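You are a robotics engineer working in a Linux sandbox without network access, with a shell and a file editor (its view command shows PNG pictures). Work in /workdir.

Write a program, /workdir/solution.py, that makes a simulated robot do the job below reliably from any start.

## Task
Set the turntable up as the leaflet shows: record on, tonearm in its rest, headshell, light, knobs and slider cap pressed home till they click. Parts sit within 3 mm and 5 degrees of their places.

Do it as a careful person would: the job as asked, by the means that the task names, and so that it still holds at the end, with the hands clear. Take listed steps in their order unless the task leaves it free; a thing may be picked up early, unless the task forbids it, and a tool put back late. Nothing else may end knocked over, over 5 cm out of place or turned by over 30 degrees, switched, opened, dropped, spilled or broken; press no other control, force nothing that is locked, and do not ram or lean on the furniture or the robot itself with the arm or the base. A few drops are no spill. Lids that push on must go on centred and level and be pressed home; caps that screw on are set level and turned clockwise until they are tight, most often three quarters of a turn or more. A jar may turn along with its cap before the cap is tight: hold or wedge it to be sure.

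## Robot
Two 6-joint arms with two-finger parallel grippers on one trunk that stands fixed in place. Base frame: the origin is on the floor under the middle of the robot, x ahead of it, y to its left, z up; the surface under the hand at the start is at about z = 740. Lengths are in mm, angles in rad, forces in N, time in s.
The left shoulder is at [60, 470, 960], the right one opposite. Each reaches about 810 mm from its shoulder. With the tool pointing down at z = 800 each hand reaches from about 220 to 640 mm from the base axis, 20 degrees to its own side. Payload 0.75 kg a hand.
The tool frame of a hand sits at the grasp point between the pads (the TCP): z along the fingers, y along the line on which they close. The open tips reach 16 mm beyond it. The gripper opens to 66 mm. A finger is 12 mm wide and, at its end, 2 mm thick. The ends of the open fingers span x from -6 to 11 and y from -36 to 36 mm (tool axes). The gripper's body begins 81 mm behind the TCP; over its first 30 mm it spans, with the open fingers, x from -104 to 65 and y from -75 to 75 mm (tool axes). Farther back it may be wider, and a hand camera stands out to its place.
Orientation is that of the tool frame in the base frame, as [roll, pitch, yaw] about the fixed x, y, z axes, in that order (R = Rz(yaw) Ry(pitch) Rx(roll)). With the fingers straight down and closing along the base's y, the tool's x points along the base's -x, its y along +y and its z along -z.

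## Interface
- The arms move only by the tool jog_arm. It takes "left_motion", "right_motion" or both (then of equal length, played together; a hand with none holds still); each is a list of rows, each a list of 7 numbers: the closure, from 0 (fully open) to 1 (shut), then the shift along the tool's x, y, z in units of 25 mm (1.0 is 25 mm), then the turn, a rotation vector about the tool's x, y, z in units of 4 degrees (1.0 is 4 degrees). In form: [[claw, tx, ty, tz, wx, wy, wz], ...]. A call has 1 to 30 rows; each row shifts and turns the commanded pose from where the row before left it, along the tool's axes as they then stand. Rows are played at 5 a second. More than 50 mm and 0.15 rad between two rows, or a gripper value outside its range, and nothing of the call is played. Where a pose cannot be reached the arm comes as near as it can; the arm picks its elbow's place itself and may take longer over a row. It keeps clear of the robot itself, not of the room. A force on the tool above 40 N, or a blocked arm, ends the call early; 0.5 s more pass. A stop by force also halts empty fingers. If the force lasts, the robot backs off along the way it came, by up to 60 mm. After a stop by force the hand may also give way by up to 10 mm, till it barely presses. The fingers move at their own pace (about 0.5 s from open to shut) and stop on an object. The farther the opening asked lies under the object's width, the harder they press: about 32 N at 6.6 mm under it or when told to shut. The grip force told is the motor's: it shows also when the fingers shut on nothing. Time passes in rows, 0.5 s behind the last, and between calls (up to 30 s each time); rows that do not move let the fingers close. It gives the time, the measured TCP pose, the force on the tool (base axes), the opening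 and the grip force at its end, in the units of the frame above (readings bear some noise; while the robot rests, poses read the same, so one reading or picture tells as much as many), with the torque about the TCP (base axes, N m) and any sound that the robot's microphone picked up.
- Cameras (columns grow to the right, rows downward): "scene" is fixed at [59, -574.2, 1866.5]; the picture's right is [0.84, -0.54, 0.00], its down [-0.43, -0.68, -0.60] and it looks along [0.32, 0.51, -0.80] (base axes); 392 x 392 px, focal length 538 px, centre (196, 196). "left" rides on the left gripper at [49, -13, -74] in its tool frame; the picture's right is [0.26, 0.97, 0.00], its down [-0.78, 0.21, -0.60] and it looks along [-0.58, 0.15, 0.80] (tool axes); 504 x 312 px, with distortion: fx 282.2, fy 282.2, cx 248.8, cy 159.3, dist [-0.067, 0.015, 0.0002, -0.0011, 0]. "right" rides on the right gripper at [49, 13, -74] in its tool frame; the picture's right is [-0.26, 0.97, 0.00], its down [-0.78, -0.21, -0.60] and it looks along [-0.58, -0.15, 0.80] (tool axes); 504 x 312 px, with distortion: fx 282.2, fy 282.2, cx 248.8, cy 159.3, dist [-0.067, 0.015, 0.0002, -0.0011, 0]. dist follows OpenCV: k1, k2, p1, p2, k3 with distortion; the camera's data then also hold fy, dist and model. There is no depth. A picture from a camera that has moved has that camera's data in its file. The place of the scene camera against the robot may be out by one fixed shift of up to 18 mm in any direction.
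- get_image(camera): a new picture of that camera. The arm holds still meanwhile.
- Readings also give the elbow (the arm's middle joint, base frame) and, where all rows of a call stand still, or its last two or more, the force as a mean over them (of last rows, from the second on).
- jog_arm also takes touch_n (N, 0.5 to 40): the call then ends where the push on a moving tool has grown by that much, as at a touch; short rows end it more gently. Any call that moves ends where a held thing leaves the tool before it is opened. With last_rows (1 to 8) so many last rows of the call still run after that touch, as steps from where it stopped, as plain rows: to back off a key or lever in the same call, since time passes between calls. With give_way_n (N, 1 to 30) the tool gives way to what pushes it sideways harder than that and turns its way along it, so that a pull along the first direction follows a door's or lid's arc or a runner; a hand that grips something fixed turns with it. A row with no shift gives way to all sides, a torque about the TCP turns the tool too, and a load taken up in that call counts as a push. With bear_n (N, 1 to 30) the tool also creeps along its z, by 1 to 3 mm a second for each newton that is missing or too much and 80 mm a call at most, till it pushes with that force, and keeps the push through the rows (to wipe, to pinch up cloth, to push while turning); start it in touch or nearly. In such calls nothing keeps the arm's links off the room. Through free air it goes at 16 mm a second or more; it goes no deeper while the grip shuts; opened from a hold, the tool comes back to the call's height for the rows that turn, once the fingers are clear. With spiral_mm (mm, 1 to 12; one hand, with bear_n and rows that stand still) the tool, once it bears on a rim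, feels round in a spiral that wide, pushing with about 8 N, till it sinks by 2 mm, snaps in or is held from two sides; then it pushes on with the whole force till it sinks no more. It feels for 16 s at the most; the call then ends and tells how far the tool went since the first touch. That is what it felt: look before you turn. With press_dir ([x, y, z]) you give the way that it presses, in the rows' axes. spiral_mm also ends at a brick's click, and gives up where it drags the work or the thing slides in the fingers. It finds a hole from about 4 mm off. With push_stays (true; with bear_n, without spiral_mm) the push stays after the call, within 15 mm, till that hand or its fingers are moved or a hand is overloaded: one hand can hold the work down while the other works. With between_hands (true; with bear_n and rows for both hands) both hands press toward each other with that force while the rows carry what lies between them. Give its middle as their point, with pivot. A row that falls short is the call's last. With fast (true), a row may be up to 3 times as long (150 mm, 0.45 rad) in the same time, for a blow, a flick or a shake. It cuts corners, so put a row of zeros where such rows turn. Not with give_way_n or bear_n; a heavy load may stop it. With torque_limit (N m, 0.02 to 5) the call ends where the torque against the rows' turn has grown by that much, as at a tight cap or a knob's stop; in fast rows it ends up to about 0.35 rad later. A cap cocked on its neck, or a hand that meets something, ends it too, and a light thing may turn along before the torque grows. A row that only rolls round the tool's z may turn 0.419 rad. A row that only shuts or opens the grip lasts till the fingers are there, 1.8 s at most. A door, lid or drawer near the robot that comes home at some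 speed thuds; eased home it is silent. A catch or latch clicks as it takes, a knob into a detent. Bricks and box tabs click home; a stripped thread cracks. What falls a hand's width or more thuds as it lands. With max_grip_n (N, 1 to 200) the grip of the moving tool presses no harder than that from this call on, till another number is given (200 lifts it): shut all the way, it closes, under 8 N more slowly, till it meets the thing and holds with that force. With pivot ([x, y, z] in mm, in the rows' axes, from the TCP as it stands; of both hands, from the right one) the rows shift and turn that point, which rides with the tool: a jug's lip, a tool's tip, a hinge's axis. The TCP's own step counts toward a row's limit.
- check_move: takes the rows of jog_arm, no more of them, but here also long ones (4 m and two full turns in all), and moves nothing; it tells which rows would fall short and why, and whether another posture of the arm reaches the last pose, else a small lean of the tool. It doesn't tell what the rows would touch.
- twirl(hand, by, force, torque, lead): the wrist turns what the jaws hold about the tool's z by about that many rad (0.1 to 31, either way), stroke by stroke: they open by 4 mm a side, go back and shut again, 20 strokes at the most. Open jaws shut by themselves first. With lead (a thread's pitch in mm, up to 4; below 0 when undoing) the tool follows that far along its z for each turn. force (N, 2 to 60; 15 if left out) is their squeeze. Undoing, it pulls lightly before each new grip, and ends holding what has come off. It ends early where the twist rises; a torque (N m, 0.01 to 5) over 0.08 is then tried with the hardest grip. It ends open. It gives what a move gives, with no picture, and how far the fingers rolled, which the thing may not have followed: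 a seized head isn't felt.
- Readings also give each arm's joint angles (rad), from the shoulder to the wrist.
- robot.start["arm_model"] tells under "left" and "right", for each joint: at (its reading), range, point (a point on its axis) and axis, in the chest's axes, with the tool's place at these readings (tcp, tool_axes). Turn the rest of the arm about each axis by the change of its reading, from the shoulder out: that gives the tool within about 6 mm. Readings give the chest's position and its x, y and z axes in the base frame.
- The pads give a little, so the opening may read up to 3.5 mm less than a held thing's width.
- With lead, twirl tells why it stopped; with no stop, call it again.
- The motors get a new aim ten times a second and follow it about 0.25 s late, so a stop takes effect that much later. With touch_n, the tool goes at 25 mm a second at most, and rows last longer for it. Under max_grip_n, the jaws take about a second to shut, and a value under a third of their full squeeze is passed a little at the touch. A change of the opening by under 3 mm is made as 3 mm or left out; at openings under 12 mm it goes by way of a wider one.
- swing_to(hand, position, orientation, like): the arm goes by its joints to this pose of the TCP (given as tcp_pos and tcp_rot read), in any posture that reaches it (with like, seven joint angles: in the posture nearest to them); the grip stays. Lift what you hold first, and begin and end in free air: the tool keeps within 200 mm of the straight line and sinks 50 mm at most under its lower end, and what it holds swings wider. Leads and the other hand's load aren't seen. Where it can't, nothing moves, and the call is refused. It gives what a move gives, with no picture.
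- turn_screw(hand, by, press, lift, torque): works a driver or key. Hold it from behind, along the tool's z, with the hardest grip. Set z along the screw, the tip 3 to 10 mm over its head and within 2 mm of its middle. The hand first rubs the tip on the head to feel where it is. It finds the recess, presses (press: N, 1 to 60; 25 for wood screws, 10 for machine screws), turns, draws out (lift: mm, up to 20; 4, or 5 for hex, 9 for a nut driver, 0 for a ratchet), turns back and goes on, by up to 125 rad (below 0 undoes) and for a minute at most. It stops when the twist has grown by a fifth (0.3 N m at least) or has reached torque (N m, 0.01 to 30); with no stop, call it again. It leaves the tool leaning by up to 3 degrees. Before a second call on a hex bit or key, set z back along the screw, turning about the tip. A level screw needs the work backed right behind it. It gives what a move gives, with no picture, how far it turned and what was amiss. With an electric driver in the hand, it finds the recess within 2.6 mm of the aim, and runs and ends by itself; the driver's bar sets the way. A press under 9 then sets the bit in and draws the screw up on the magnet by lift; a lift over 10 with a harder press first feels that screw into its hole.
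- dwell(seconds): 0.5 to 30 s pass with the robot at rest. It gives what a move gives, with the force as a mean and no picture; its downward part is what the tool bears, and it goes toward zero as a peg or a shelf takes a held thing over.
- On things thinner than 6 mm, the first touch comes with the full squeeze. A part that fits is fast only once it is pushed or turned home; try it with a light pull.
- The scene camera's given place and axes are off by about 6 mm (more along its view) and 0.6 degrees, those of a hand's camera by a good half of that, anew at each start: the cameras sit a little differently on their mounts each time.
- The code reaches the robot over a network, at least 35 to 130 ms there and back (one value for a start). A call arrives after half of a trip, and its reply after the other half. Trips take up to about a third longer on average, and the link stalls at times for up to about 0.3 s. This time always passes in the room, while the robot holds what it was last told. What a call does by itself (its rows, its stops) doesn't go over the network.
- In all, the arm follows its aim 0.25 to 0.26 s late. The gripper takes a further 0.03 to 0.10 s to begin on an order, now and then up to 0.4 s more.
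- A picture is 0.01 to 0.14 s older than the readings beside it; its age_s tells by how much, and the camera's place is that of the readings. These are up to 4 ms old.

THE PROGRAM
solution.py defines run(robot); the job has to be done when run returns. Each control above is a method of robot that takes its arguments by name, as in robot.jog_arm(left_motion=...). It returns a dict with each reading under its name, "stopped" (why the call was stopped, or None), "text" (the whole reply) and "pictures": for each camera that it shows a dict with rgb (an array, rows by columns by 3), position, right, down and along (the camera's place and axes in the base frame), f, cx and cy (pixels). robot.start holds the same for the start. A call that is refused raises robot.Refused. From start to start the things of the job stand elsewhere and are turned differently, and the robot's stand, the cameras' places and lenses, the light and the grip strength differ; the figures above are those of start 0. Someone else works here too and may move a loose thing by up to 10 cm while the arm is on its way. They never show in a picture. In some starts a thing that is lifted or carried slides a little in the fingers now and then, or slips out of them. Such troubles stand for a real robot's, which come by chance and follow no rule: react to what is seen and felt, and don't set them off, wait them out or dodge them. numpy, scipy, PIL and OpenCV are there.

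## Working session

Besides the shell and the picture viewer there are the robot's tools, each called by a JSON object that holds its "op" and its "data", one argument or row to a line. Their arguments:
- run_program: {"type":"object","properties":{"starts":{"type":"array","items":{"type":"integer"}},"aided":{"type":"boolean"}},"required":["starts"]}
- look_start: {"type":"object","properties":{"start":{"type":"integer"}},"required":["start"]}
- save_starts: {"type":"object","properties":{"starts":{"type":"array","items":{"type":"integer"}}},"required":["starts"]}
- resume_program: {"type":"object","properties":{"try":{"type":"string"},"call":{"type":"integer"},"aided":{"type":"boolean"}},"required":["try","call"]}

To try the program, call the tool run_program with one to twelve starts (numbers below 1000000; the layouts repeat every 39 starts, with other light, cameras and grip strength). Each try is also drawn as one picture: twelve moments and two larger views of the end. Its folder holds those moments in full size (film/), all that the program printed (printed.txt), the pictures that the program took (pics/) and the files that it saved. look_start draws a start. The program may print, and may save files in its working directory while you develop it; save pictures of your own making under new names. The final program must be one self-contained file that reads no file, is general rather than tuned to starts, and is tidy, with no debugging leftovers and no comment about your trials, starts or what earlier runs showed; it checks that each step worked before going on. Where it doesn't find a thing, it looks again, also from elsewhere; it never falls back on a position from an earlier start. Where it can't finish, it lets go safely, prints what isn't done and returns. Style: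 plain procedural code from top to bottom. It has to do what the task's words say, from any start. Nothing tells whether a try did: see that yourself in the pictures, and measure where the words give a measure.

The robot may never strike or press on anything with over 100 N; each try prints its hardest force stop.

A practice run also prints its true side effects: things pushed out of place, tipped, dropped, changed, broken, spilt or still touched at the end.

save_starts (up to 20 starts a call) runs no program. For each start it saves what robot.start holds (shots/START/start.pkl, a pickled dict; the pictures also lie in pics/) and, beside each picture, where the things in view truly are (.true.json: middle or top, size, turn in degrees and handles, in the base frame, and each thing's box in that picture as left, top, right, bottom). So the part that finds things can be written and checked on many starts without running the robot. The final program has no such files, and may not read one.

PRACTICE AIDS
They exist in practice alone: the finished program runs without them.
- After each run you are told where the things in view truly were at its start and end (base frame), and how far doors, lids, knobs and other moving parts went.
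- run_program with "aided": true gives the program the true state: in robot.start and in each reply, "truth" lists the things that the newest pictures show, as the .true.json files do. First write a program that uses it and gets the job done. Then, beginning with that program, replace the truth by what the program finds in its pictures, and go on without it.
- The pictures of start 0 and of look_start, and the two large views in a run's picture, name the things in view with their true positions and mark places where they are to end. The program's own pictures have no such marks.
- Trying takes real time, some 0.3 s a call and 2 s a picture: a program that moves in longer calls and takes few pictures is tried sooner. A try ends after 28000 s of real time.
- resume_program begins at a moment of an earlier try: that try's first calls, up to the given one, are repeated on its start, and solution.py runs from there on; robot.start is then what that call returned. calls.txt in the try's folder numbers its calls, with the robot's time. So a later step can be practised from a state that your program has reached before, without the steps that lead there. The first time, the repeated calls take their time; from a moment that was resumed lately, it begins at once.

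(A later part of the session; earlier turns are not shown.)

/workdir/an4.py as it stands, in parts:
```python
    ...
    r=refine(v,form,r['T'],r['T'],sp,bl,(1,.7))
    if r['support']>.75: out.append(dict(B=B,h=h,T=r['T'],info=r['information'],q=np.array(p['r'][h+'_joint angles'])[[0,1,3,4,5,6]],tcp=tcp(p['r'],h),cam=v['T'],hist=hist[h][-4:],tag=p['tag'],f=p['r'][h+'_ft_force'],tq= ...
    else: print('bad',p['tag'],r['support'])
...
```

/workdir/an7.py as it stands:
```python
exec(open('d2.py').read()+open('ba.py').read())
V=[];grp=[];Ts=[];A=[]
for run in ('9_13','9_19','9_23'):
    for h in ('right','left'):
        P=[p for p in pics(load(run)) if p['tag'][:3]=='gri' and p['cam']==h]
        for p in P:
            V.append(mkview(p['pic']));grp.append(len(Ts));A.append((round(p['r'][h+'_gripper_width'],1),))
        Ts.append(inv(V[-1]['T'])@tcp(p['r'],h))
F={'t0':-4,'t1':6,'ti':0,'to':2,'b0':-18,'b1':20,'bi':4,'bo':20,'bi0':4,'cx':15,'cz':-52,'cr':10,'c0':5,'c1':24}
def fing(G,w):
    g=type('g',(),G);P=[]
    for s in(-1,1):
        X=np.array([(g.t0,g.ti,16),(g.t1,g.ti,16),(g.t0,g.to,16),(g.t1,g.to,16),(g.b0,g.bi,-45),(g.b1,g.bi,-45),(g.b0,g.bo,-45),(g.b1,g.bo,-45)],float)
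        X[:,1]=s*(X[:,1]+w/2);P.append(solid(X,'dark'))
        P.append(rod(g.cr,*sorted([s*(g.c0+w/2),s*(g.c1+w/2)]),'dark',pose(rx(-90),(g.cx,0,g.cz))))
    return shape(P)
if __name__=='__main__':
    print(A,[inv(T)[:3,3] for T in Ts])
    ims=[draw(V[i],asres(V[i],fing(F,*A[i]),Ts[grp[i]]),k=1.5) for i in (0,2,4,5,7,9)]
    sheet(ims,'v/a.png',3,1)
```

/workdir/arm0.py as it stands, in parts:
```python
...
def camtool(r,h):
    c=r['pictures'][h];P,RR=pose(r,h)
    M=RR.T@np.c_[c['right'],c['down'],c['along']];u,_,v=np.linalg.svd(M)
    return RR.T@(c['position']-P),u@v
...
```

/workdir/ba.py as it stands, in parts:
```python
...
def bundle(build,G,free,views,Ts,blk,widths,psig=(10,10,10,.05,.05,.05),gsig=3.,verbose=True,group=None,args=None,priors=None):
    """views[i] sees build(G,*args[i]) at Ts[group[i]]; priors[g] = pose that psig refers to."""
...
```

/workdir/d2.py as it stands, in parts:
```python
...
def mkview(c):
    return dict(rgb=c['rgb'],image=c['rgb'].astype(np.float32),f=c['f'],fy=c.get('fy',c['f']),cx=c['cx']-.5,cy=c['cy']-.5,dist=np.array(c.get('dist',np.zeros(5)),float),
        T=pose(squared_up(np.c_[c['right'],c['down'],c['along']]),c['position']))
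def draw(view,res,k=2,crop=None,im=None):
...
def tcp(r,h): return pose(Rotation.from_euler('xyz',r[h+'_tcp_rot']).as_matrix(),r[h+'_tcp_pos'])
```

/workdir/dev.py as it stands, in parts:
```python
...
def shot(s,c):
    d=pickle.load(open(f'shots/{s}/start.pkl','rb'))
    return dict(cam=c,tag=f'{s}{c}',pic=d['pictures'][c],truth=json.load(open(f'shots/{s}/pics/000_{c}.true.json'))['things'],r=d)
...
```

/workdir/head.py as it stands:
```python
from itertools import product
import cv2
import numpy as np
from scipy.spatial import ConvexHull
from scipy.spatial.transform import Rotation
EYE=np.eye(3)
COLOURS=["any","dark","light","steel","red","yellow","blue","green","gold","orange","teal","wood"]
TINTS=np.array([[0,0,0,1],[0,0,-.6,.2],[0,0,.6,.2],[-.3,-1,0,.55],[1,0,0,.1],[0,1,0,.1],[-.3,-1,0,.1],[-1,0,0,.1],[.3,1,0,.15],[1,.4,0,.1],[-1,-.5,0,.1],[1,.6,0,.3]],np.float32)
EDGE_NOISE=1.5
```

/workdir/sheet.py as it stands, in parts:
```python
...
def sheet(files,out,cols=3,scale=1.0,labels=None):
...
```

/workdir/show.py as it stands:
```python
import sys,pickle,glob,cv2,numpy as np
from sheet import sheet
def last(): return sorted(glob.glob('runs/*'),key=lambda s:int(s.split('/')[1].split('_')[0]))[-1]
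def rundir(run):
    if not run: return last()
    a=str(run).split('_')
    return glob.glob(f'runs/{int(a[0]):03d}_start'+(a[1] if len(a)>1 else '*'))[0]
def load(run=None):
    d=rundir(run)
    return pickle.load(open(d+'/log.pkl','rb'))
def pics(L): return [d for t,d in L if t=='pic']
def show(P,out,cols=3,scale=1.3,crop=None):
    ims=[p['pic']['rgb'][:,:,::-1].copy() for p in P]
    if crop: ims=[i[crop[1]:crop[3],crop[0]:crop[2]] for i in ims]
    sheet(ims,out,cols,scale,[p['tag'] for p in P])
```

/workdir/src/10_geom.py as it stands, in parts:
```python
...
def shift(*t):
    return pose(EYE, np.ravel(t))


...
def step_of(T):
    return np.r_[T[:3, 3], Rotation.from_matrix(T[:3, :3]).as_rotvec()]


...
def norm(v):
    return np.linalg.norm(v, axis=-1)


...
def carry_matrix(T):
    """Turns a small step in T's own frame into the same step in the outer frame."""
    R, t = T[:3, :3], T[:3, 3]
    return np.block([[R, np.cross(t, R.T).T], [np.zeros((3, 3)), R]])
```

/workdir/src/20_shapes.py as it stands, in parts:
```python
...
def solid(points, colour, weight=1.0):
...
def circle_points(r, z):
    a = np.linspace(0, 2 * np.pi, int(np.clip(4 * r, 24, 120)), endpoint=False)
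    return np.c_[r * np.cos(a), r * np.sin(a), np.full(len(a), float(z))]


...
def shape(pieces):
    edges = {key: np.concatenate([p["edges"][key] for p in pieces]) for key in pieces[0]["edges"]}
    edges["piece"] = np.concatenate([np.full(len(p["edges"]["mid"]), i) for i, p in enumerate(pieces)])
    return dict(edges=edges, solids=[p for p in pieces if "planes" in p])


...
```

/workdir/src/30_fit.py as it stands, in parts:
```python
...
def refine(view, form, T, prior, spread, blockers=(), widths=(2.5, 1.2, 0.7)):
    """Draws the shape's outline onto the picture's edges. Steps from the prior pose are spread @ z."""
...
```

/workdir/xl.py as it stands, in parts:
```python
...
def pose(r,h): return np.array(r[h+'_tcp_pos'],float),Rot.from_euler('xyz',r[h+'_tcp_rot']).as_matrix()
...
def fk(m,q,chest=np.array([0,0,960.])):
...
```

View /workdir/v/a.png

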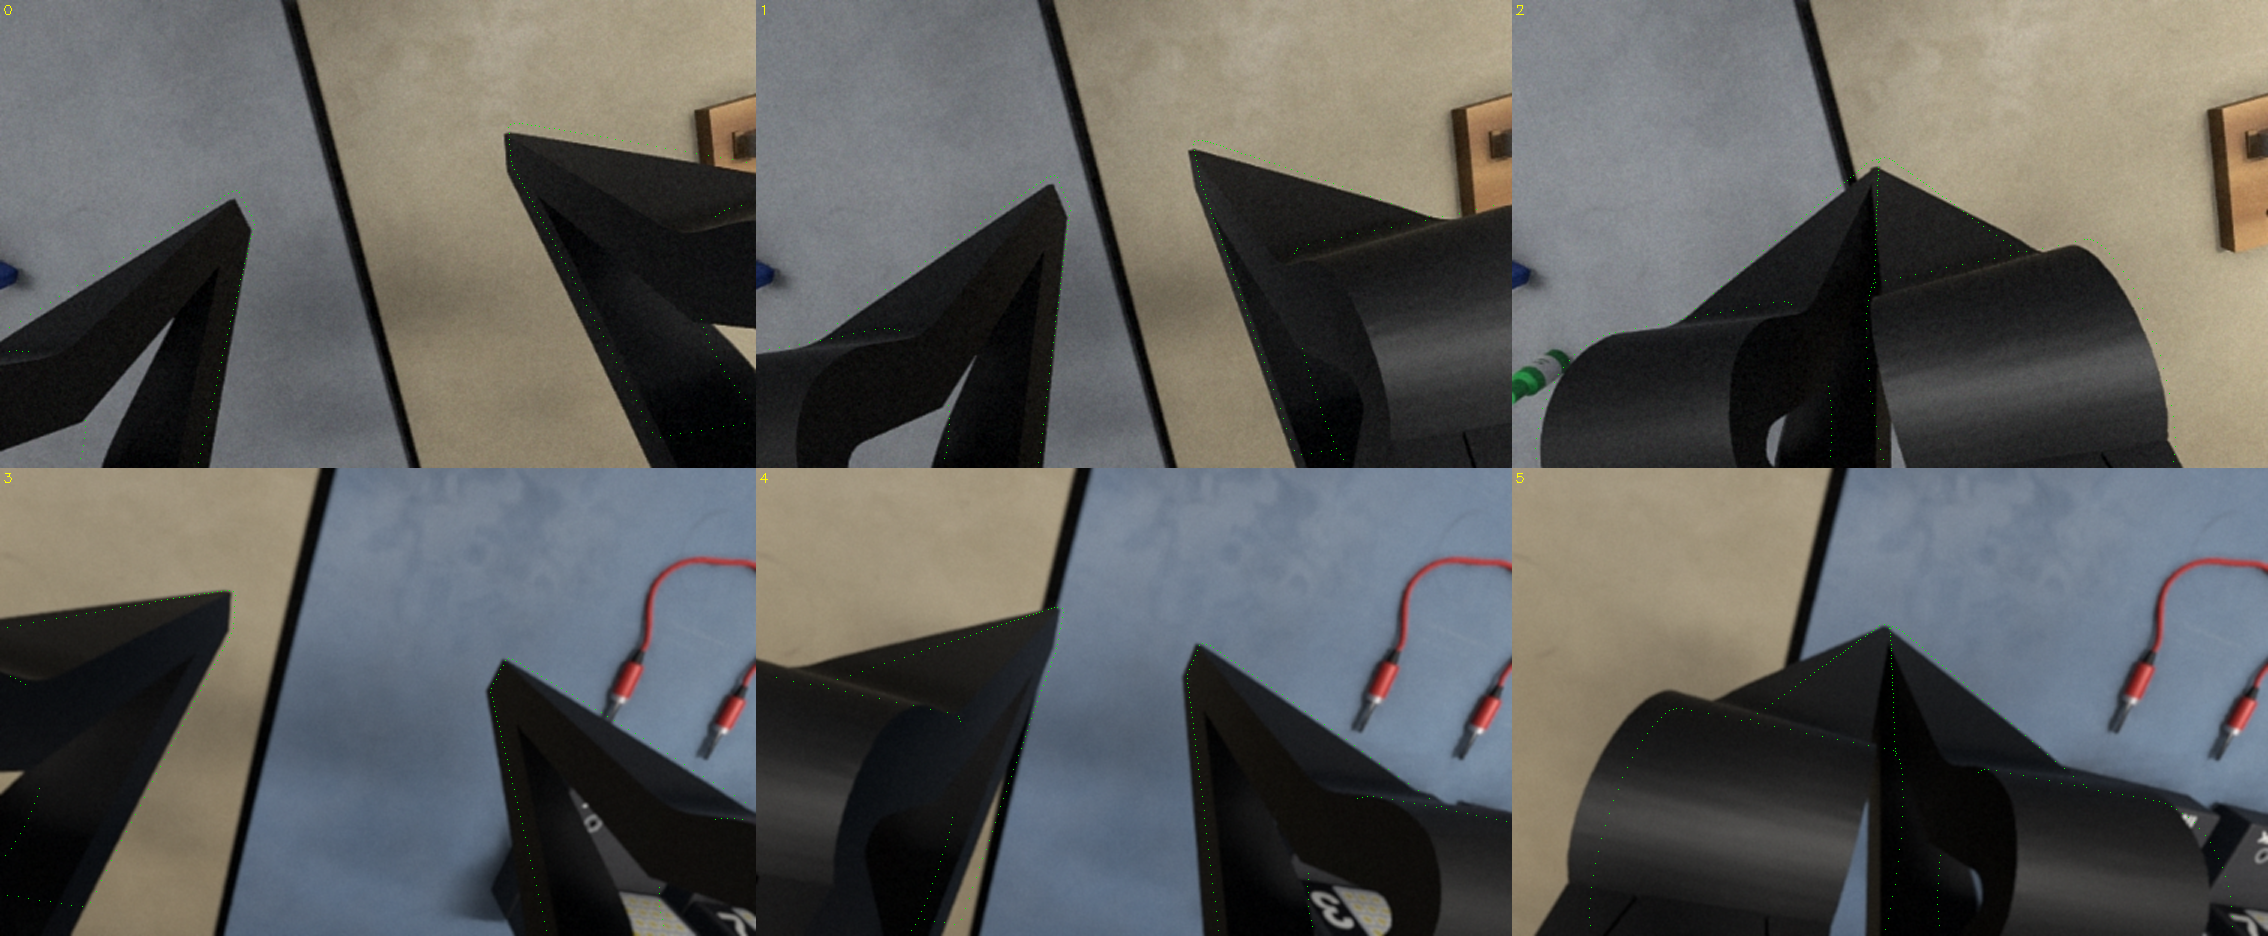

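```bash
cd /workdir && cat > an8.py <<'EOF'
exec(open('an7.py').read().split("F={")[0])
F={'t0':-4,'t1':6,'ti':0,'to':2,'b0':-18,'b1':20,'bi':4,'bo':20,'cx':15,'cz':-52,'cr':10,'c1':24,'sl':0.0,'sx':0.}
def fing(G,w):
    g=type('g',(),G);P=[]
    for s in(-1,1):
        M=np.diag([1,s,1.]);o=np.array([0,w/2,0])
        X=np.array([(g.t0,g.ti,16),(g.t1,g.ti,16),(g.t0,g.to,16),(g.t1,g.to,16),(g.b0,g.bi,-45),(g.b1,g.bi,-45),(g.b0,g.bo,-45),(g.b1,g.bo,-45)],float)
        p=solid((X+o)@M,'dark');e=p['edges'];m=e['mid']@M-o
        f=(16-m[:,2])/61;top=m[:,0]>0;outer=m[:,1]>(g.ti+g.to)/2+f*((g.bi+g.bo)/2-(g.ti+g.to)/2)
        e['weight']*=(m[:,2]>15.9)|((m[:,2]>-30)&(top==outer));P.append(p)
        c=circle_points(g.cr,0)[:,[0,2,1]]
        X=np.vstack([c+[0,5,0],c+[0,g.c1,0]+np.outer(c[:,2]*g.sl/10+c[:,0]*g.sx/10,[0,1,0])])+[g.cx,0,g.cz]
        p=solid((X+o)@M,'dark');e=p['edges'];m=e['mid']@M-o
        e['weight']*=(m[:,1]>20)&(m[:,0]>g.cx+3)&(m[:,2]>g.cz);P.append(p)
    return shape(P)
pri=list(Ts);sp=np.diag([3,3,3,.006,.006,.006])
for g in range(6):
    i=5*g;r=fit(V[i],fing(F,*A[i]),Ts[g],carry_matrix(inv(Ts[g]))@sp);Ts[g]=r['T']
F,Ts=bundle(fing,F,list(F),V,Ts,[()]*30,(6,5,4,4,3,3,2,2,1.5,1,1,.7,.7),psig=(3,3,3,.006,.006,.006),gsig={'t0':1,'t1':1},group=grp,args=A,priors=pri)
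for T,p in zip(Ts,pri): print((step_of(p@inv(T))*[1,1,1,1e3,1e3,1e3]),inv(T)[:3,3]-inv(p)[:3,3])
ims=[draw(V[i],refine(V[i],fing(F,*A[i]),Ts[grp[i]],Ts[grp[i]],1e-6*sp,(),(.7,)),k=3)[200:] for i in (0,4,7,9)]
sheet(ims,'v/a.png',2,.65)
EOF
time python an8.py
```

```text
6 rms 0.996 w 0.896 max dg 4.51
5 rms 0.894 w 0.898 max dg 1.87
4 rms 0.824 w 0.895 max dg 0.32
4 rms 0.818 w 0.895 max dg 0.19
3 rms 0.731 w 0.89 max dg 0.58
3 rms 0.733 w 0.89 max dg 0.31
2 rms 0.617 w 0.879 max dg 1.37
2 rms 0.618 w 0.879 max dg 0.74
1.5 rms 0.554 w 0.867 max dg 0.83
1 rms 0.486 w 0.842 max dg 1.63
1 rms 0.487 w 0.842 max dg 0.2
0.7 rms 0.355 w 0.787 max dg 0.92
0.7 rms 0.351 w 0.787 max dg 0.45
{'t0': -3.49, 't1': 6.48, 'ti': -0.01, 'to': 1.34, 'b0': -25.11, 'b1': 19.3, 'bi': 5.93, 'bo': 26.62, 'cx': 18.76, 'cz': -48.16, 'cr': 6.49, 'c1': 26.52, 'sl': -2.26, 'sx': -2.23}
sig {'t0': 0.58, 't1': 0.58, 'b0': 0.61, 'b1': 0.59, 'bo': 0.1, 'cx': 0.79, 'cz': 0.3, 'cr': 0.59, 'c1': 0.94, 'sl': 0.44, 'sx': 1.29}
[ 0.67 -2.39 -0.75 -0.48  1.37  2.68] [2.11 1.25 0.83]
[ 1.19 -0.53 -0.16  0.32  0.85 -6.9 ] [0.81 1.01 0.18]
[ 1.86 -1.56  0.35  1.84 -5.08  3.96] [0.53 2.07 1.21]
[-4.69  3.26  1.87  1.   -6.61  3.58] [-4.81 -3.58 -0.44]
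[-2.33 -1.08 10.95 -6.34 -2.53  2.06] [-4.88 -3.7   9.44]
[-2.48 -1.3  -1.49  5.53  1.31  1.91] [ 1.23 -2.89 -0.42]
real	0m8.559s
user	0m8.403s
sys	0m0.205s
```

View /workdir/v/a.png

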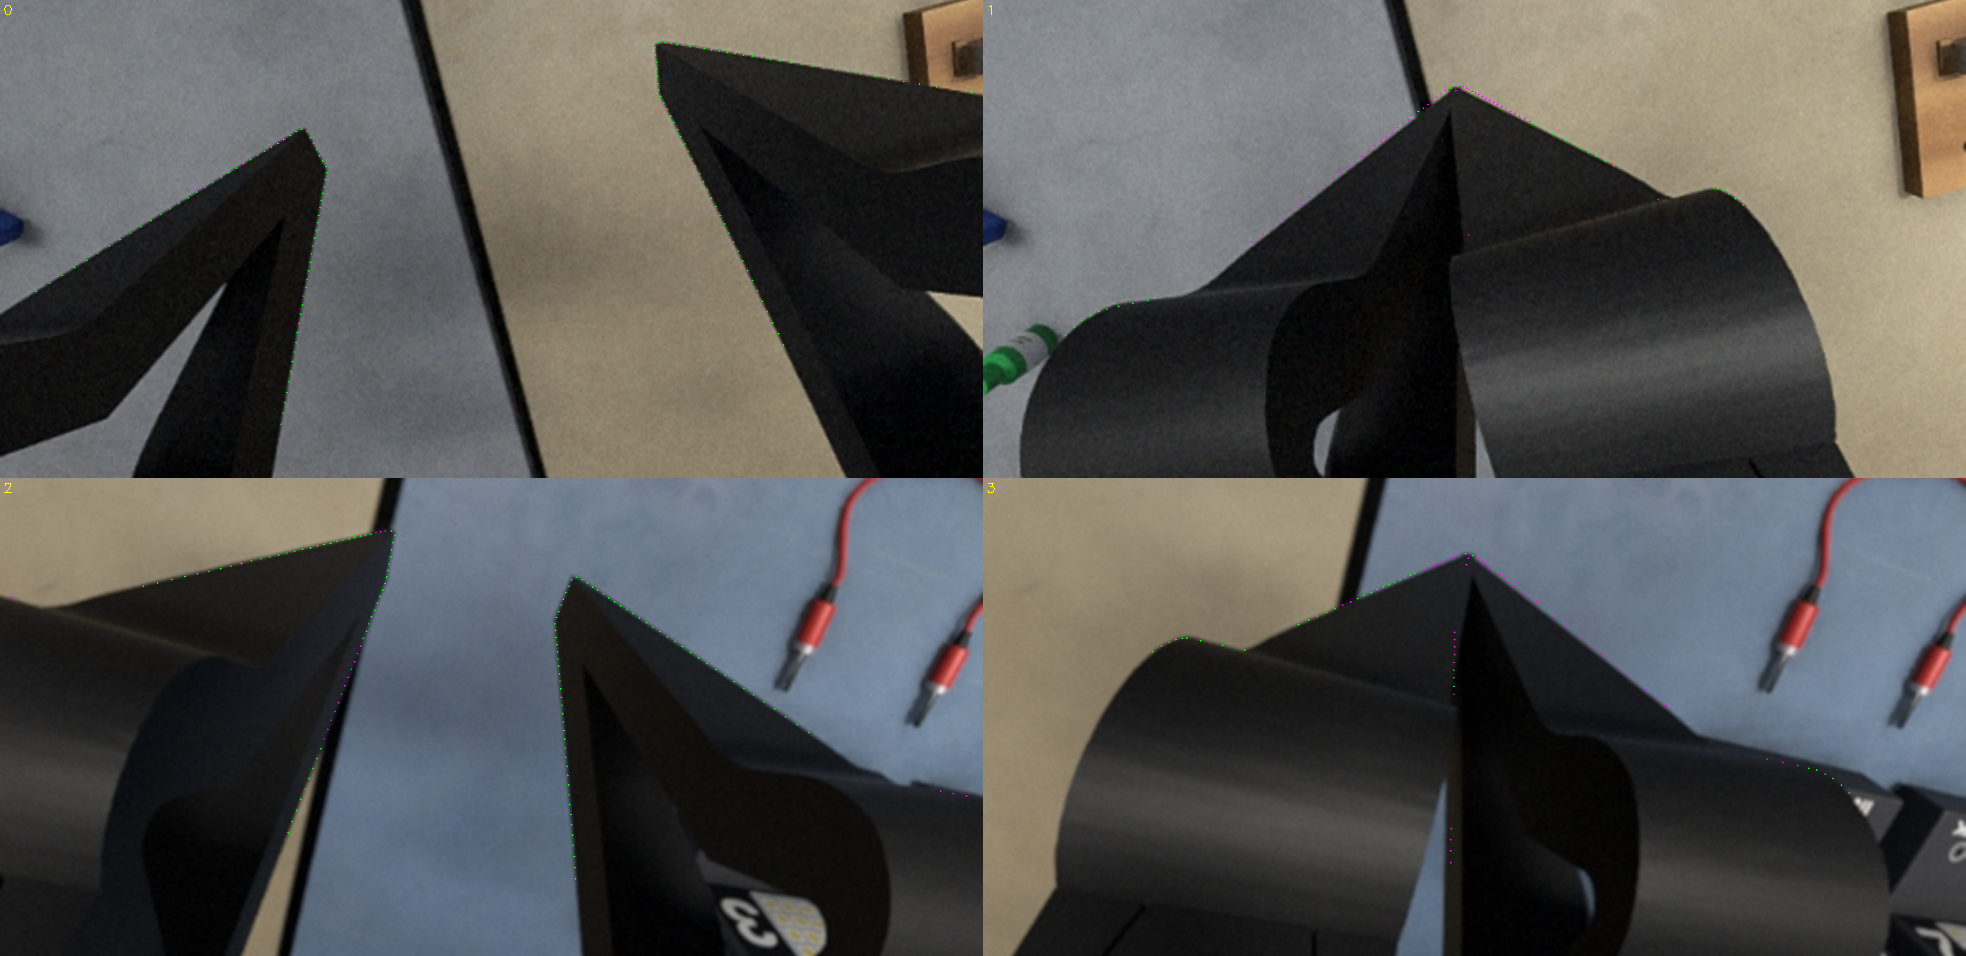

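```bash
cd /workdir && cat > an9.py <<'EOF'
exec(open('an8.py').read().split("pri=list")[0])
F={'t0': -3.49, 't1': 6.48, 'ti': -0.01, 'to': 1.34, 'b0': -25.11, 'b1': 19.3, 'bi': 5.93, 'bo': 26.62, 'cx': 18.76, 'cz': -48.16, 'cr': 6.49, 'c1': 26.52, 'sl': -2.26, 'sx': -2.23}
k=[i for i in range(30) if A[i][0]>1];V=[V[i] for i in k];grp=[grp[i] for i in k];A=[A[i] for i in k]
for s in range(0,39):
    d=pickle.load(open(f'shots/{s}/start.pkl','rb'))
    for h in ('right','left'):
        V.append(mkview(d['pictures'][h]));grp.append(len(Ts));A.append((66.,));Ts.append(inv(V[-1]['T'])@tcp(d,h))
pri=list(Ts);sp=np.diag([3,3,3,.006,.006,.006])
for g in range(len(Ts)):
    i=grp.index(g);r=fit(V[i],fing(F,*A[i]),Ts[g],carry_matrix(inv(Ts[g]))@sp);Ts[g]=r['T']
F,Ts=bundle(fing,F,list(F),V,Ts,[()]*len(V),(3,2,2,1.5,1,1,.7,.7,.7),psig=(3,3,3,.006,.006,.006),gsig={'t0':1,'t1':1},group=grp,args=A,priors=pri)
E=np.array([np.r_[inv(T)[:3,3]-inv(p)[:3,3],1e3*step_of(inv(p)@T)[3:]] for T,p in zip(Ts,pri)])
print(E[:6]);print('right',E[0::2].mean(0),E[0::2].std(0));print('left',E[1::2].mean(0),E[1::2].std(0));print(np.abs(E).max(0))
C=np.array([step_of(inv(p)) for p in pri]);print(C[0::2].mean(0),C[0::2].std(0)*[1,1,1,1e3,1e3,1e3])
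r=refine(V[0],fing(F,66),Ts[0],Ts[0],sp,(),(.7,));print(np.sqrt(np.diag(np.linalg.inv(r['information']+np.linalg.inv(sp@sp))))*[1,1,1,1e3,1e3,1e3])
print(np.corrcoef(C[0::2,:3].T,E[0::2,:3].T)[:3,3:])
EOF
time python an9.py; python - <<'EOF'
import pickle,numpy as np
np.set_printoptions(precision=3,suppress=True,linewidth=200)
for s in (0,1,7):
    d=pickle.load(open(f'/workdir/shots/{s}/start.pkl','rb'))
    print(d['chest position'],d['chest axes'])
    if s<2:
      for h in ('right','left'):
        m=d['arm_model'][h]
        print({k:np.array(v).round(3).tolist() for k,v in m.items()})
print(d.keys())
EOF
```

```text
3 rms 0.355 w 0.897 max dg 2.02
2 rms 0.271 w 0.894 max dg 1.01
2 rms 0.274 w 0.894 max dg 0.69
1.5 rms 0.227 w 0.891 max dg 0.31
1 rms 0.181 w 0.887 max dg 0.4
1 rms 0.181 w 0.887 max dg 0.13
0.7 rms 0.155 w 0.882 max dg 0.44
0.7 rms 0.155 w 0.882 max dg 0.25
0.7 rms 0.155 w 0.882 max dg 0.13
{'t0': -2.08, 't1': 7.86, 'ti': 0.02, 'to': 1.71, 'b0': -24.03, 'b1': 19.99, 'bi': 6.08, 'bo': 28.74, 'cx': 17.97, 'cz': -48.88, 'cr': 8.67, 'c1': 28.67, 'sl': -1.78, 'sx': -2.57}
sig {'t0': 0.29, 't1': 0.29, 'b0': 0.3, 'b1': 0.3, 'bo': 0.11, 'cx': 0.82, 'cz': 0.43, 'cr': 0.85, 'c1': 1.34, 'sl': 0.51, 'sx': 1.48}
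[[ 3.65  1.2   0.77  2.01  0.77  0.55]
 [ 2.31  1.04  0.04 -2.65 -0.15  4.3 ]
 [ 2.07  2.07  1.18 -2.16 -2.41 -4.47]
 [-3.31 -3.49 -0.58 -3.54 -0.13 -8.71]
 [-3.35 -3.84  9.42 -2.13  6.18 -0.91]
 [ 2.93 -2.66 -0.47 -0.07 -4.6  -4.05]]
right [-0.2   0.87  0.16 -1.85 -0.17 -2.66] [2.6  2.01 3.03 4.33 3.58 4.53]
left [-0.49 -0.42  0.06  1.21 -0.07  1.35] [2.74 2.71 3.71 3.09 3.2  3.81]
[ 7.42  6.9   9.42 10.84  9.16 22.14]
[ 48.59  13.01 -74.31  -0.45  -0.58   1.76] [0.5  0.51 0.22 1.32 1.09 0.98]
[0.07 0.06 0.16 2.84 2.2  2.17]
[[-0.02 -0.03  0.08]
 [-0.02 -0.22 -0.09]
 [-0.37 -0.09 -0.04]]
[-0.0, 0.1, 959.9] [[1.0, -0.0002, 0.0], [0.0002, 1.0, 0.0], [0.0, 0.0, 1.0]]
real	0m17.937s
user	0m16.405s
sys	0m1.279s
Traceback (most recent call last):
  File "<stdin>", line 9, in <module>
numpy._core._exceptions._UFuncOutputCastingError: Cannot cast ufunc 'multiply' output from dtype('float64') to dtype('bool') with casting rule 'same_kind'
```

```bash
cd /workdir && python - <<'EOF'
import pickle,numpy as np,json
np.set_printoptions(precision=3,suppress=True,linewidth=200)
for s in (0,1,7,20):
    d=pickle.load(open(f'/workdir/shots/{s}/start.pkl','rb'))
    print(d['chest position'],d['chest axes'])
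    if s<2:
      for h in ('right','left')[s:]:
        print(h,d['arm_model'][h], d[h+'_joint angles'])
print(d.keys())
names=None
for s in range(39):
    T={t['name']:t for t in json.load(open(f'shots/{s}/pics/000_scene.true.json'))['things']}
    for c in ('left','right'): T.update({t['name']:t for t in json.load(open(f'shots/{s}/pics/000_{c}.true.json'))['things']})
    f=lambda n:'%4d,%4d,%4d'%(*T[n]['centre'][:2],T[n]['yaw']) if n in T else ' '*14
    if s==0: print('   '+' | '.join(n[:14].ljust(14) for n in ('turntable base','record rack','platter','tonearm','counterweight','headshell','target light','slider cap','leaflet')))
    print('%2d'%s,' | '.join(f(n) for n in ('turntable base','record rack','platter','tonearm','counterweight','headshell','target light','slider cap','leaflet')))
EOF
```

```text
[-0.0, 0.1, 959.9] [[1.0, -0.0002, 0.0], [0.0002, 1.0, 0.0], [0.0, 0.0, 1.0]]
right {'at': [1.06884, 0.36076, 0.0, 1.09659, 0.00105, 1.70396, 1.06395], 'range': [[-3.05433, 3.05433], [-1.81514, 1.22173], [0.0, 0.0], [0.03491, 3.10669], [-3.05433, 3.05433], [-1.8326, 2.19911], [-3.05433, 3.05433]], 'point': [[60.0, -470.0, -48.1], [60.0, -470.0, 0.0], [60.0, -470.0, 0.0], [137.7, -328.3, 259.7], [233.3, -154.1, 282.3], [281.1, -67.0, 293.6], [280.1, -68.8, 188.9]], 'axis': [[0.0, 0.0, 1.0], [-0.8767, 0.4811, 0.0], [0.0, 0.0, 0.0], [-0.8767, 0.4811, 0.0], [0.478, 0.871, 0.1133], [-0.8767, 0.481, 0.0011], [-0.0104, -0.0168, -0.9998]], 'slides': [False, False, False, False, False, False, False], 'tcp': [279.1, -70.4, 93.9], 'tool_axes': [[-0.9999, -0.0042, 0.0097], [-0.0044, 0.9999, -0.0167], [-0.0096, -0.0168, -0.9998]]} [1.068, 0.361, 0.0, 1.096, 0.002, 1.703, 1.065]
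left {'at': [0.88174, 0.15935, 0.0, 1.40394, 0.0007, 1.59942, 0.87703], 'range': [[-3.05433, 3.05433], [-1.81514, 1.22173], [0.0, 0.0], [0.03491, 3.10669], [-3.05433, 3.05433], [-1.8326, 2.19911], [-3.05433, 3.05433]], 'point': [[60.0, 470.0, -48.0], [60.0, 470.0, 0.0], [60.0, 470.0, 0.0], [127.6, 387.9, 286.8], [254.8, 233.5, 288.3], [318.4, 156.3, 289.0], [316.9, 158.0, 184.3]], 'axis': [[0.0, 0.0, -1.0], [0.7719, 0.6358, 0.0], [0.0, 0.0, 0.0], [0.7719, 0.6358, 0.0], [-0.6358, 0.7718, -0.0076], [0.7719, 0.6358, -0.0008], [0.014, -0.0158, 0.9998]], 'slides': [False, False, False, False, False, False, False], 'tcp': [315.7, 159.5, 89.3], 'tool_axes': [[-0.9999, 0.0039, 0.0132], [0.0041, 0.9999, 0.0157], [-0.0132, 0.0157, -0.9998]]} [0.881, 0.159, 0.0, 1.403, 0.0, 1.599, 0.878]
[0.1, 0.1, 960.1] [[1.0, -0.0002, 0.0], [0.0002, 1.0, 0.0], [0.0, 0.0, 1.0]]
left {'at': [1.09327, 0.54437, 0.0, 0.81507, 0.00175, 1.80642, 1.08664], 'range': [[-3.05433, 3.05433], [-1.81514, 1.22173], [0.0, 0.0], [0.03491, 3.10669], [-3.05433, 3.05433], [-1.8326, 2.19911], [-3.05433, 3.05433]], 'point': [[60.0, 470.0, -48.1], [60.0, 470.0, 0.0], [60.0, 470.0, 0.0], [154.8, 286.8, 225.8], [244.7, 113.1, 267.8], [289.6, 26.3, 288.8], [288.3, 28.4, 184.1]], 'axis': [[0.0, 0.0, -1.0], [0.8881, 0.4596, 0.0], [0.0, 0.0, 0.0], [0.8881, 0.4596, 0.0], [-0.4493, 0.8684, -0.2099], [0.8883, 0.4592, -0.0017], [0.0126, -0.0207, 0.9997]], 'slides': [False, False, False, False, False, False, False], 'tcp': [287.2, 30.4, 89.1], 'tool_axes': [[-0.9999, 0.0061, 0.0119], [0.0063, 0.9998, 0.0206], [-0.0118, 0.0207, -0.9997]]} [1.093, 0.545, 0.0, 0.815, 0.002, 1.806, 1.087]
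[-0.0, -0.1, 960.1] [[1.0, 0.0, 0.0], [0.0, 1.0, 0.0], [0.0, 0.0, 1.0]]
[-0.1, 0.1, 959.8] [[1.0, -0.0002, 0.0], [0.0002, 1.0, 0.0], [0.0, 0.0, 1.0]]
dict_keys(['stopped', 'text', 'clock', 'left_tcp_pos', 'left_tcp_rot', 'left_ft_force', 'left_torque', 'left_gripper_width', 'left_grasp_force', 'left_joint angles', 'left_elbow', 'right_tcp_pos', 'right_tcp_rot', 'right_ft_force', 'right_torque', 'right_gripper_width', 'right_grasp_force', 'right_joint angles', 'right_elbow', 'chest position', 'chest axes', 'pictures', 'arm_model'])
   turntable base | record rack    | platter        | tonearm        | counterweight  | headshell      | target light   | slider cap     | leaflet       
 0  445,  23, -89 |  556, 296, -89 |  344, 335, 169 |  532,-180, -87 |  431,-250, -91 |  261,-153, -76 |  590,  84,  75 |  372,-176,  38 |               
 1  444, -72, -85 |  474, 211, -88 |  306, 262,-179 |  435,-280, -90 |  406,-387,-123 |  312,-313,-104 |  489,-323, 178 |  270,-190, -60 |               
 2  523,  13, -94 |  553, 327, -94 |  366, 302, -94 |  525,-190, -86 |  546,-259, -89 |  350,-158, -93 |  331,-285, -79 |  377,-278,-118 |               
 3  518, -42, -93 |  580, 269, -82 |  399, 328, -67 |  529,-257, -89 |  571,-341, -78 |  397,-278,-107 |  339,-299,-102 |  295,-217,  86 |               
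 4  525,  35, -89 |  580, 327, -73 |  388, 382,  82 |  556,-177, -78 |  535,-271, -90 |  321, -92, -81 |  655,-263, 166 |  587,-355, 105 |               
 5  554,  22,  97 |                |  418, 376,  86 |  564,-215, -89 |  573,-285, -99 |  419,-184,-112 |  478,-321, 118 |  317,  -6,-111 |               
 6  537, -35, -86 |  616, 265, -85 |  413, 306,  84 |  556,-240, -87 |  546,-310, -94 |  338,-183, -88 |  319,-278, 151 |  440,-412,-113 |               
 7  475, -81,  93 |  542, 235, -98 |  354, 216, -15 |  499,-292, -92 |  507,-360, -92 |  281,-244,-104 |  278,-295, -23 |  314,-446,-125 |               
 8  497,  24, -97 |                |  338, 327,  23 |  538,-206, -84 |  475,-308, -78 |  313,-218, -57 |  672,-269,-161 |  422,-221,-129 |               
 9  439,  19, -85 |  493, 325,-106 |  289, 309, -58 |  491,-197, -79 |  452,-292, -80 |  248, -74, -78 |  243,  28, 165 |  253, -21, 111 |               
10  540,  65, -82 |  579, 373, -92 |  412, 383,  -8 |  534,-145, -91 |  488,-221, -93 |  334, -33,-112 |  295,-211,  98 |  386,-255,-178 |               
11  541, 132, -88 |                |  408, 429,-177 |  592, -73, -85 |  577,-166, -89 |  392, -83, -95 |  480,-231, -64 |  352,-123,  71 |               
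12  405, -74, -90 |  491, 223, -97 |  288, 291, -60 |  418,-311, -58 |  372,-412, -95 |  206,-204, -96 |  546,-267, -81 |  265,-122, 168 |               
13  415, -30, -90 |  496, 245, -83 |  283, 287,  90 |  529,-249, -73 |  496,-334, -88 |  241,-140, -97 |  336,-255,  80 |  329,-421, 175 |               
14  469, -47,  91 |                |  294, 348, 120 |  445,-248, -82 |  440,-323, -89 |  211,-153,-120 |  420,-433, 123 |  369,-401,-105 |  723,-138, -90
15  542, -29, -93 |  567, 259, -83 |  403, 363,   6 |  598,-254, -83 |  465,-335, -90 |  448,-256, -72 |  311,-204, 165 |  473,-434, 138 |               
16  476, -38,  91 |  531, 252, -99 |  341, 301, 130 |  507,-241, -95 |  541,-344, -60 |  274,-194,-126 |  375,-396,  19 |  267,-307,-111 |  762, -12, -81
17  445, -78, -90 |  477, 245, -99 |  305, 213,  -2 |  485,-322,-104 |  423,-417, -99 |  268,-303,-120 |  264,-452,  32 |  434,-511, 179 |               
18  439, 122, -87 |  548, 400,-120 |  295, 468, -18 |  433, -81, -86 |  479,-161,-118 |  311,-124, -82 |  653,-245, 162 |  208,  35, -48 |               
19  415, -16, -91 |  480, 260, -78 |  272, 332, 172 |  475,-231, -96 |  469,-317,-115 |  249,-129, -83 |  574, -64,-118 |  285,-263,  26 |               
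20  418, 128, -89 |  560, 406, -99 |  307, 402,  82 |  485, -78, -92 |  456,-169, -88 |  213, -66,-114 |  309,-193, -37 |  447,-259,  11 |               
21  500,  20, -88 |  606, 313,-116 |  339, 311,  -6 |  481,-185, -97 |  507,-273, -90 |  429,-251,-119 |  630,-310, 119 |  327,-244,  26 |               
22  442,   6, -91 |                |  282, 285, 108 |  438,-193, -92 |  452,-261, -97 |  277,-151,-114 |  634,-287,-180 |  408,-326, -94 |  686, -30, -86
23  430,  30, -93 |  487, 347,-103 |  304, 381,-179 |  457,-183, -86 |  445,-284, -87 |  208, -69, -81 |  335,-209,  45 |  610,-288,-111 |               
24  524, -41, -90 |                |  398, 247,  96 |  550,-245, -80 |  565,-321, -91 |  365,-199,-111 |  319,-124, 126 |  672,-179, -94 |               
25  448,  53,  92 |                |  316, 422, 101 |  447,-182, -91 |  472,-263,-103 |  383,-139, -93 |  555,-183,-104 |  277,-294, -61 |               
26  583,  12, -87 |                |  437, 410,-157 |  597,-190, -85 |  629,-267, -99 |  408, -93,-108 |  442,-211, 112 |  595,-355, -92 |               
27  405, -25, -88 |  478, 258, -85 |  314, 288,  84 |  430,-248, -93 |  445,-337,-105 |  232,-221, -72 |  562, -57,-153 |  569,-286,-164 |               
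28  429,  24, -84 |  452, 327, -98 |  277, 416, 107 |  455,-187, -88 |  437,-318, -69 |  305,-190, -85 |  386,-231,  -8 |  453,-405,  16 |               
29  519, -30, -84 |  601, 288, -90 |  380, 358,  75 |  532,-264, -92 |  551,-365, -88 |  348,-154, -93 |  299,-291,  81 |  679,-190, -92 |               
30  609, -44, -87 |  641, 284, -96 |  448, 265, 118 |  600,-247, -89 |  548,-379, -51 |  438,-210,-117 |  462,-281,  62 |  361,-269,-139 |               
31  493,  10, -96 |  564, 293, -85 |  341, 371,  -3 |  495,-190, -90 |  568,-266, -78 |  289,-130, -92 |  311,-364, -16 |  389,-270,-130 |               
32  451,  11, -89 |  541, 300,-107 |  364, 354, 171 |  481,-197, -96 |  470,-270, -92 |  281,-161, -93 |  351,-261,-167 |  326,-200,  76 |               
33  582, -45, -92 |  619, 275, -99 |  460, 337,  89 |  601,-251, -91 |  598,-331, -80 |  456,-293,-105 |  506,-360, -91 |  616,-406, 107 |               
34  409,  17, -96 |  533, 294, -94 |  287, 290, -83 |  429,-189, -94 |  371,-258, -91 |  271,-198, -97 |  378,-329, 121 |  565,-265, -84 |  712, -54, -97
35  560,  56, -90 |                |  448, 366,  80 |  556,-184, -88 |  558,-274, -79 |  407,-159, -85 |  406, -93,-135 |  695,-137,  39 |               
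36  535, -20, -89 |                |  419, 277, -86 |  570,-254, -83 |  499,-331, -86 |  428,-245, -76 |  733,-277, -40 |  700,-377, 128 |               
37  470, 117, -84 |  515, 424,-104 |  310, 435, -92 |  495, -90, -90 |  522,-187, -94 |  332, -89, -96 |  609, -81, 178 |  409,-251, 169 |               
38  546, 123, -98 |                |  383, 442, -17 |  537,-128, -91 |  544,-227, -61 |  308,  -1,-103 |  675,-142,-161 |  469,-169,  81 |               
```

```bash
cd /workdir && cat > src/40_kin.py <<'EOF'
# ---------------------------------------------------------------- the arms' geometry

def link_frames(hand, q):
    """The frames of the six links and of the tool, for one or many sets of joint angles."""
    q = np.asarray(q, float) * JOINT_SIGNS[hand]
    T, frames = shift(SHOULDERS[hand]), []
    for j, (offset, (a, b)) in enumerate(LINKS):
        joint = np.tile(shift(offset), q.shape[:-1] + (1, 1))
        joint[..., a, a] = joint[..., b, b] = np.cos(q[..., j])
        joint[..., b, a], joint[..., a, b] = np.sin(q[..., j]), -np.sin(q[..., j])
        T = T @ joint
        frames.append(T)
    return np.stack(frames + [T @ shift(0, 0, HAND_LENGTH)], -3)


def joint_axes(hand, frames):
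    axes = np.stack([frames[..., j, :3, 3 - a - b] for j, (_, (a, b)) in enumerate(LINKS)], -2)
    return axes * JOINT_SIGNS[hand][:, None]


def jacobian(hand, q, point=(0, 0, 0)):
    """How a point of the tool moves and turns with each joint, in the base's axes."""
    frames = link_frames(hand, q)
    axes = joint_axes(hand, frames)
    lever = (frames[..., 6:, :3, :] @ np.r_[point, 1]) - frames[..., :6, :3, 3]
    return np.swapaxes(np.concatenate([np.cross(axes, lever), axes], -1), -1, -2)


def solve_joints(hand, T, wrist_side):
    """Joint angles for tool poses, with the wrist bent to the given side; NaN where out of reach."""
    x, y, z = np.moveaxis(T[..., :3, 3] - HAND_LENGTH * T[..., :3, 2] - SHOULDERS[hand], -1, 0)
    upper, fore = norm(LINKS[2][0]), norm(LINKS[3][0])
    crook = np.arctan2(LINKS[2][0][0], LINKS[2][0][2])
    cosine = (x * x + y * y + z * z - upper ** 2 - fore ** 2) / (2 * upper * fore)
    bend = np.where(np.abs(cosine) < 1, np.arccos(np.clip(cosine, -1, 1)), np.nan)
    lean = np.arctan2(np.hypot(x, y), z) - np.arctan2(fore * np.sin(bend), upper + fore * np.cos(bend))
    q = np.stack([np.arctan2(y, x), lean - crook, bend + crook] + 3 * [0 * x], -1)
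    M = np.swapaxes(link_frames(hand, q * JOINT_SIGNS[hand])[..., 2, :3, :3], -1, -2) @ T[..., :3, :3]
    q[..., 3] = np.arctan2(wrist_side * M[..., 1, 2], wrist_side * M[..., 0, 2])
    q[..., 4] = wrist_side * np.arccos(np.clip(M[..., 2, 2], -1, 1))
    q[..., 5] = np.arctan2(wrist_side * M[..., 2, 1], -wrist_side * M[..., 2, 0])
    return q * JOINT_SIGNS[hand]


EOF
cat >> head.py <<'EOF'
SHOULDERS = {"left": np.array([60.0, 470, 960]), "right": np.array([60.0, -470, 960])}
JOINT_SIGNS = {"left": np.array([-1, 1, 1, -1, 1, -1]), "right": np.ones(6)}
ABOUT_Y, ABOUT_Z = (2, 0), (0, 1)
LINKS = [((0, 0, 0), ABOUT_Z), ((0, 0, 0), ABOUT_Y), ((59.55, 0, 300), ABOUT_Y),
         ((0, 0, 300), ABOUT_Z), ((0, 0, 0), ABOUT_Y), ((0, 0, 0), ABOUT_Z)]
HAND_LENGTH = 199.8
EOF
cat > an10.py <<'EOF'
exec(open('d2.py').read()+open('src/40_kin.py').read())
from xl import fk
JI=[0,1,3,4,5,6]
for run in ('8','9_13','9_19','9_23'):
    L=load(run);M=L[0][1]['arm_model']
    for h in ('right','left'):
        D=[];last=None
        for t,p in L:
            if t=='move' and p['h']==h: prev=last;last=p
            if t=='pic' and p['cam']==h and p['tag'][:3]=='cal':
                r=p['r'];q=np.array(r[h+'_joint angles'])[JI];T=tcp(r,h);q2=solve_joints(h,T,np.sign(q[4]))
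                pp,R,_,_=fk(M[h],last['qc']);qc=solve_joints(h,pose(R,pp),np.sign(q[4]))
                tau=jacobian(h,q2).T@np.r_[np.array(r[h+'_ft_force'])/1e3,r[h+'_torque']]
                D.append((q,q2,qc,tau,np.sign(last['q']-prev['q'])*(np.abs(last['q']-prev['q'])>.005)))
        q,q2,qc,tau,dr=map(np.array,zip(*D))
        print(run,h,'q-q2',1e3*(q-q2).mean(0),1e3*(q-q2).std(0))
        Fr=link_frames(h,q2);ax=joint_axes(h,Fr)
        out=[]
        for j in range(6):
            B=[tau[:,j]]
            for k in range(max(j,1),6):
                if k in(1,5): B.append(np.cross(ax[:,j],Fr[:,k,:3,0])[:,2]*(j>0))
                if k in(1,2,5): B.append(np.cross(ax[:,j],Fr[:,k,:3,2])[:,2]*(j>0))
            B=np.array(B).T;y=(qc-q2)[:,j];c=np.linalg.lstsq(B,y,rcond=1e-4)[0]
            k=dr[:,j]!=0
            print('   ',j,'K %.1f'%(-1/c[0]),'grav',1e3*c[1:],'res %.2f'%(1e3*(B@c-y).std()),'fric Nm %.2f +- %.2f'%((-tau[k,j]*dr[k,j]).mean(),(tau[k,j]*dr[k,j]).std()))
EOF
python an10.py
```

```text
8 right q-q2 [ 0.27  0.36 -0.12 -0.02  0.18 -0.49] [0.65 0.87 0.89 1.84 1.4  1.9 ]
    0 K 182.7 grav [0. 0. 0. 0. 0.] res 5.11 fric Nm 0.21 +- 0.39
    1 K 137.4 grav [-60.99 -25.83  88.81  -2.79   6.13] res 6.83 fric Nm 1.19 +- 0.44
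    2 K 301.7 grav [5.28 2.7  1.66] res 5.25 fric Nm 1.32 +- 0.58
    3 K -193.4 grav [-1.  17.3] res 4.06 fric Nm -0.19 +- 0.13
    4 K -775.0 grav [-4.68 19.12] res 4.46 fric Nm -0.49 +- 0.75
    5 K 19.2 grav [53.46  0.  ] res 5.68 fric Nm 0.04 +- 0.03
8 left q-q2 [-0.21  0.35 -0.02  0.32  0.08 -1.28] [0.66 0.9  1.09 1.96 1.1  1.93]
    0 K 283.6 grav [0. 0. 0. 0. 0.] res 6.40 fric Nm 0.23 +- 0.51
    1 K 582.6 grav [-101.61  -61.31  145.99    7.46   -0.8 ] res 7.78 fric Nm 0.57 +- 0.69
    2 K 361.5 grav [ 10.32   3.6  -11.65] res 5.81 fric Nm 1.89 +- 0.86
    3 K -138.0 grav [ 0.43 22.12] res 5.19 fric Nm -0.10 +- 0.18
    4 K -906.3 grav [-5.17 18.26] res 3.82 fric Nm -1.23 +- 1.15
    5 K 15.4 grav [64.91  0.  ] res 6.49 fric Nm 0.07 +- 0.03
9_13 right q-q2 [ 0.03  0.1  -0.13 -0.06  0.14 -0.71] [0.67 0.95 1.46 1.23 1.28 1.37]
    0 K 358.8 grav [0. 0. 0. 0. 0.] res 3.97 fric Nm 0.32 +- 0.58
    1 K 2477.3 grav [-13.56   6.4   25.41  -1.82   5.07] res 12.23 fric Nm 0.07 +- 1.07
    2 K 307.7 grav [10.64 -0.12 -6.01] res 6.69 fric Nm 1.99 +- 0.85
    3 K 996.5 grav [-1.09  8.25] res 3.05 fric Nm 0.04 +- 0.17
    4 K -945.7 grav [1.35 8.59] res 4.75 fric Nm -1.03 +- 1.19
    5 K 13.7 grav [2.07 0.  ] res 4.21 fric Nm 0.06 +- 0.05
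9_13 left q-q2 [ 0.4   0.14 -0.22 -0.06 -0.02 -0.53] [0.68 1.2  2.07 1.5  1.53 1.24]
    0 K 2259.3 grav [0. 0. 0. 0. 0.] res 4.42 fric Nm 0.03 +- 0.71
    1 K 456.4 grav [ -2.28 -15.41  31.14   4.59 -15.19] res 11.39 fric Nm 0.12 +- 1.09
    2 K 270.2 grav [12.52  1.2  -7.14] res 8.52 fric Nm 1.81 +- 1.09
    3 K 382.9 grav [ 0.54 11.15] res 3.37 fric Nm -0.02 +- 0.29
    4 K -4280.8 grav [-1.66  6.11] res 5.05 fric Nm -0.68 +- 1.53
    5 K 17.8 grav [-2.5  0. ] res 4.24 fric Nm 0.05 +- 0.03
9_19 right q-q2 [ 0.1  -0.02  0.52  0.16 -0.67 -0.93] [0.68 0.99 1.32 1.34 1.39 1.61]
    0 K 635.2 grav [0. 0. 0. 0. 0.] res 3.44 fric Nm 0.24 +- 0.52
    1 K 974.4 grav [-44.99  -8.9   60.52   3.16  28.78] res 10.56 fric Nm 0.33 +- 0.78
    2 K 265.2 grav [8.67 4.02 3.88] res 6.91 fric Nm 1.66 +- 1.12
    3 K 287.8 grav [1.43 7.18] res 3.28 fric Nm 0.00 +- 0.22
    4 K -1385.7 grav [-1.91  7.34] res 4.13 fric Nm -0.70 +- 1.34
    5 K 16.4 grav [-2.12  0.  ] res 4.27 fric Nm 0.07 +- 0.04
9_19 left q-q2 [-0.05  0.12 -0.21  0.12  0.13 -0.98] [0.58 1.09 1.65 1.76 1.63 1.68]
    0 K 246.7 grav [0. 0. 0. 0. 0.] res 8.02 fric Nm 0.20 +- 0.46
    1 K 308.3 grav [ 22.12 -42.67  24.82   2.09 -31.35] res 13.36 fric Nm 0.21 +- 0.83
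    2 K 423.7 grav [ 20.08   3.09 -30.  ] res 13.21 fric Nm 1.80 +- 0.74
    3 K -712.9 grav [-1.78 10.21] res 39.53 fric Nm -0.06 +- 0.18
    4 K -8690.9 grav [ 0.99 19.83] res 9.36 fric Nm -0.70 +- 1.37
    5 K 16.5 grav [-1.99  0.  ] res 6.27 fric Nm 0.05 +- 0.03
9_23 right q-q2 [ 0.06  0.18  0.26  0.02 -0.21 -0.94] [0.63 1.15 1.98 1.43 1.44 1.23]
    0 K 265.8 grav [0. 0. 0. 0. 0.] res 4.18 fric Nm 0.23 +- 0.52
    1 K 1991.7 grav [-53.2  -50.16  92.74  -1.01   5.43] res 12.21 fric Nm 0.15 +- 0.99
    2 K 314.4 grav [10.54  2.3  -5.85] res 6.10 fric Nm 1.70 +- 1.02
    3 K 151.5 grav [-1.11 11.2 ] res 3.33 fric Nm 0.03 +- 0.19
    4 K -2351.3 grav [-2.72 10.66] res 4.08 fric Nm -0.65 +- 1.46
    5 K 21.1 grav [-2.64  0.  ] res 4.35 fric Nm 0.05 +- 0.04
9_23 left q-q2 [-0.12  0.26 -0.06  0.02 -0.06 -0.91] [0.71 0.75 1.17 1.9  1.39 1.98]
    0 K 111.7 grav [0. 0. 0. 0. 0.] res 4.36 fric Nm 0.19 +- 0.83
    1 K 265.4 grav [ 0.71 -4.44 20.39  4.86 -4.57] res 10.53 fric Nm 0.27 +- 0.95
    2 K 322.4 grav [ 8.78 -0.44 -3.92] res 4.67 fric Nm 1.66 +- 0.81
    3 K -11.1 grav [-0.09  2.  ] res 19.82 fric Nm -0.06 +- 0.42
    4 K -3295.1 grav [-0.41  8.38] res 2.91 fric Nm -0.80 +- 1.12
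    5 K 16.6 grav [-1.08  0.  ] res 5.80 fric Nm 0.10 +- 0.27
```

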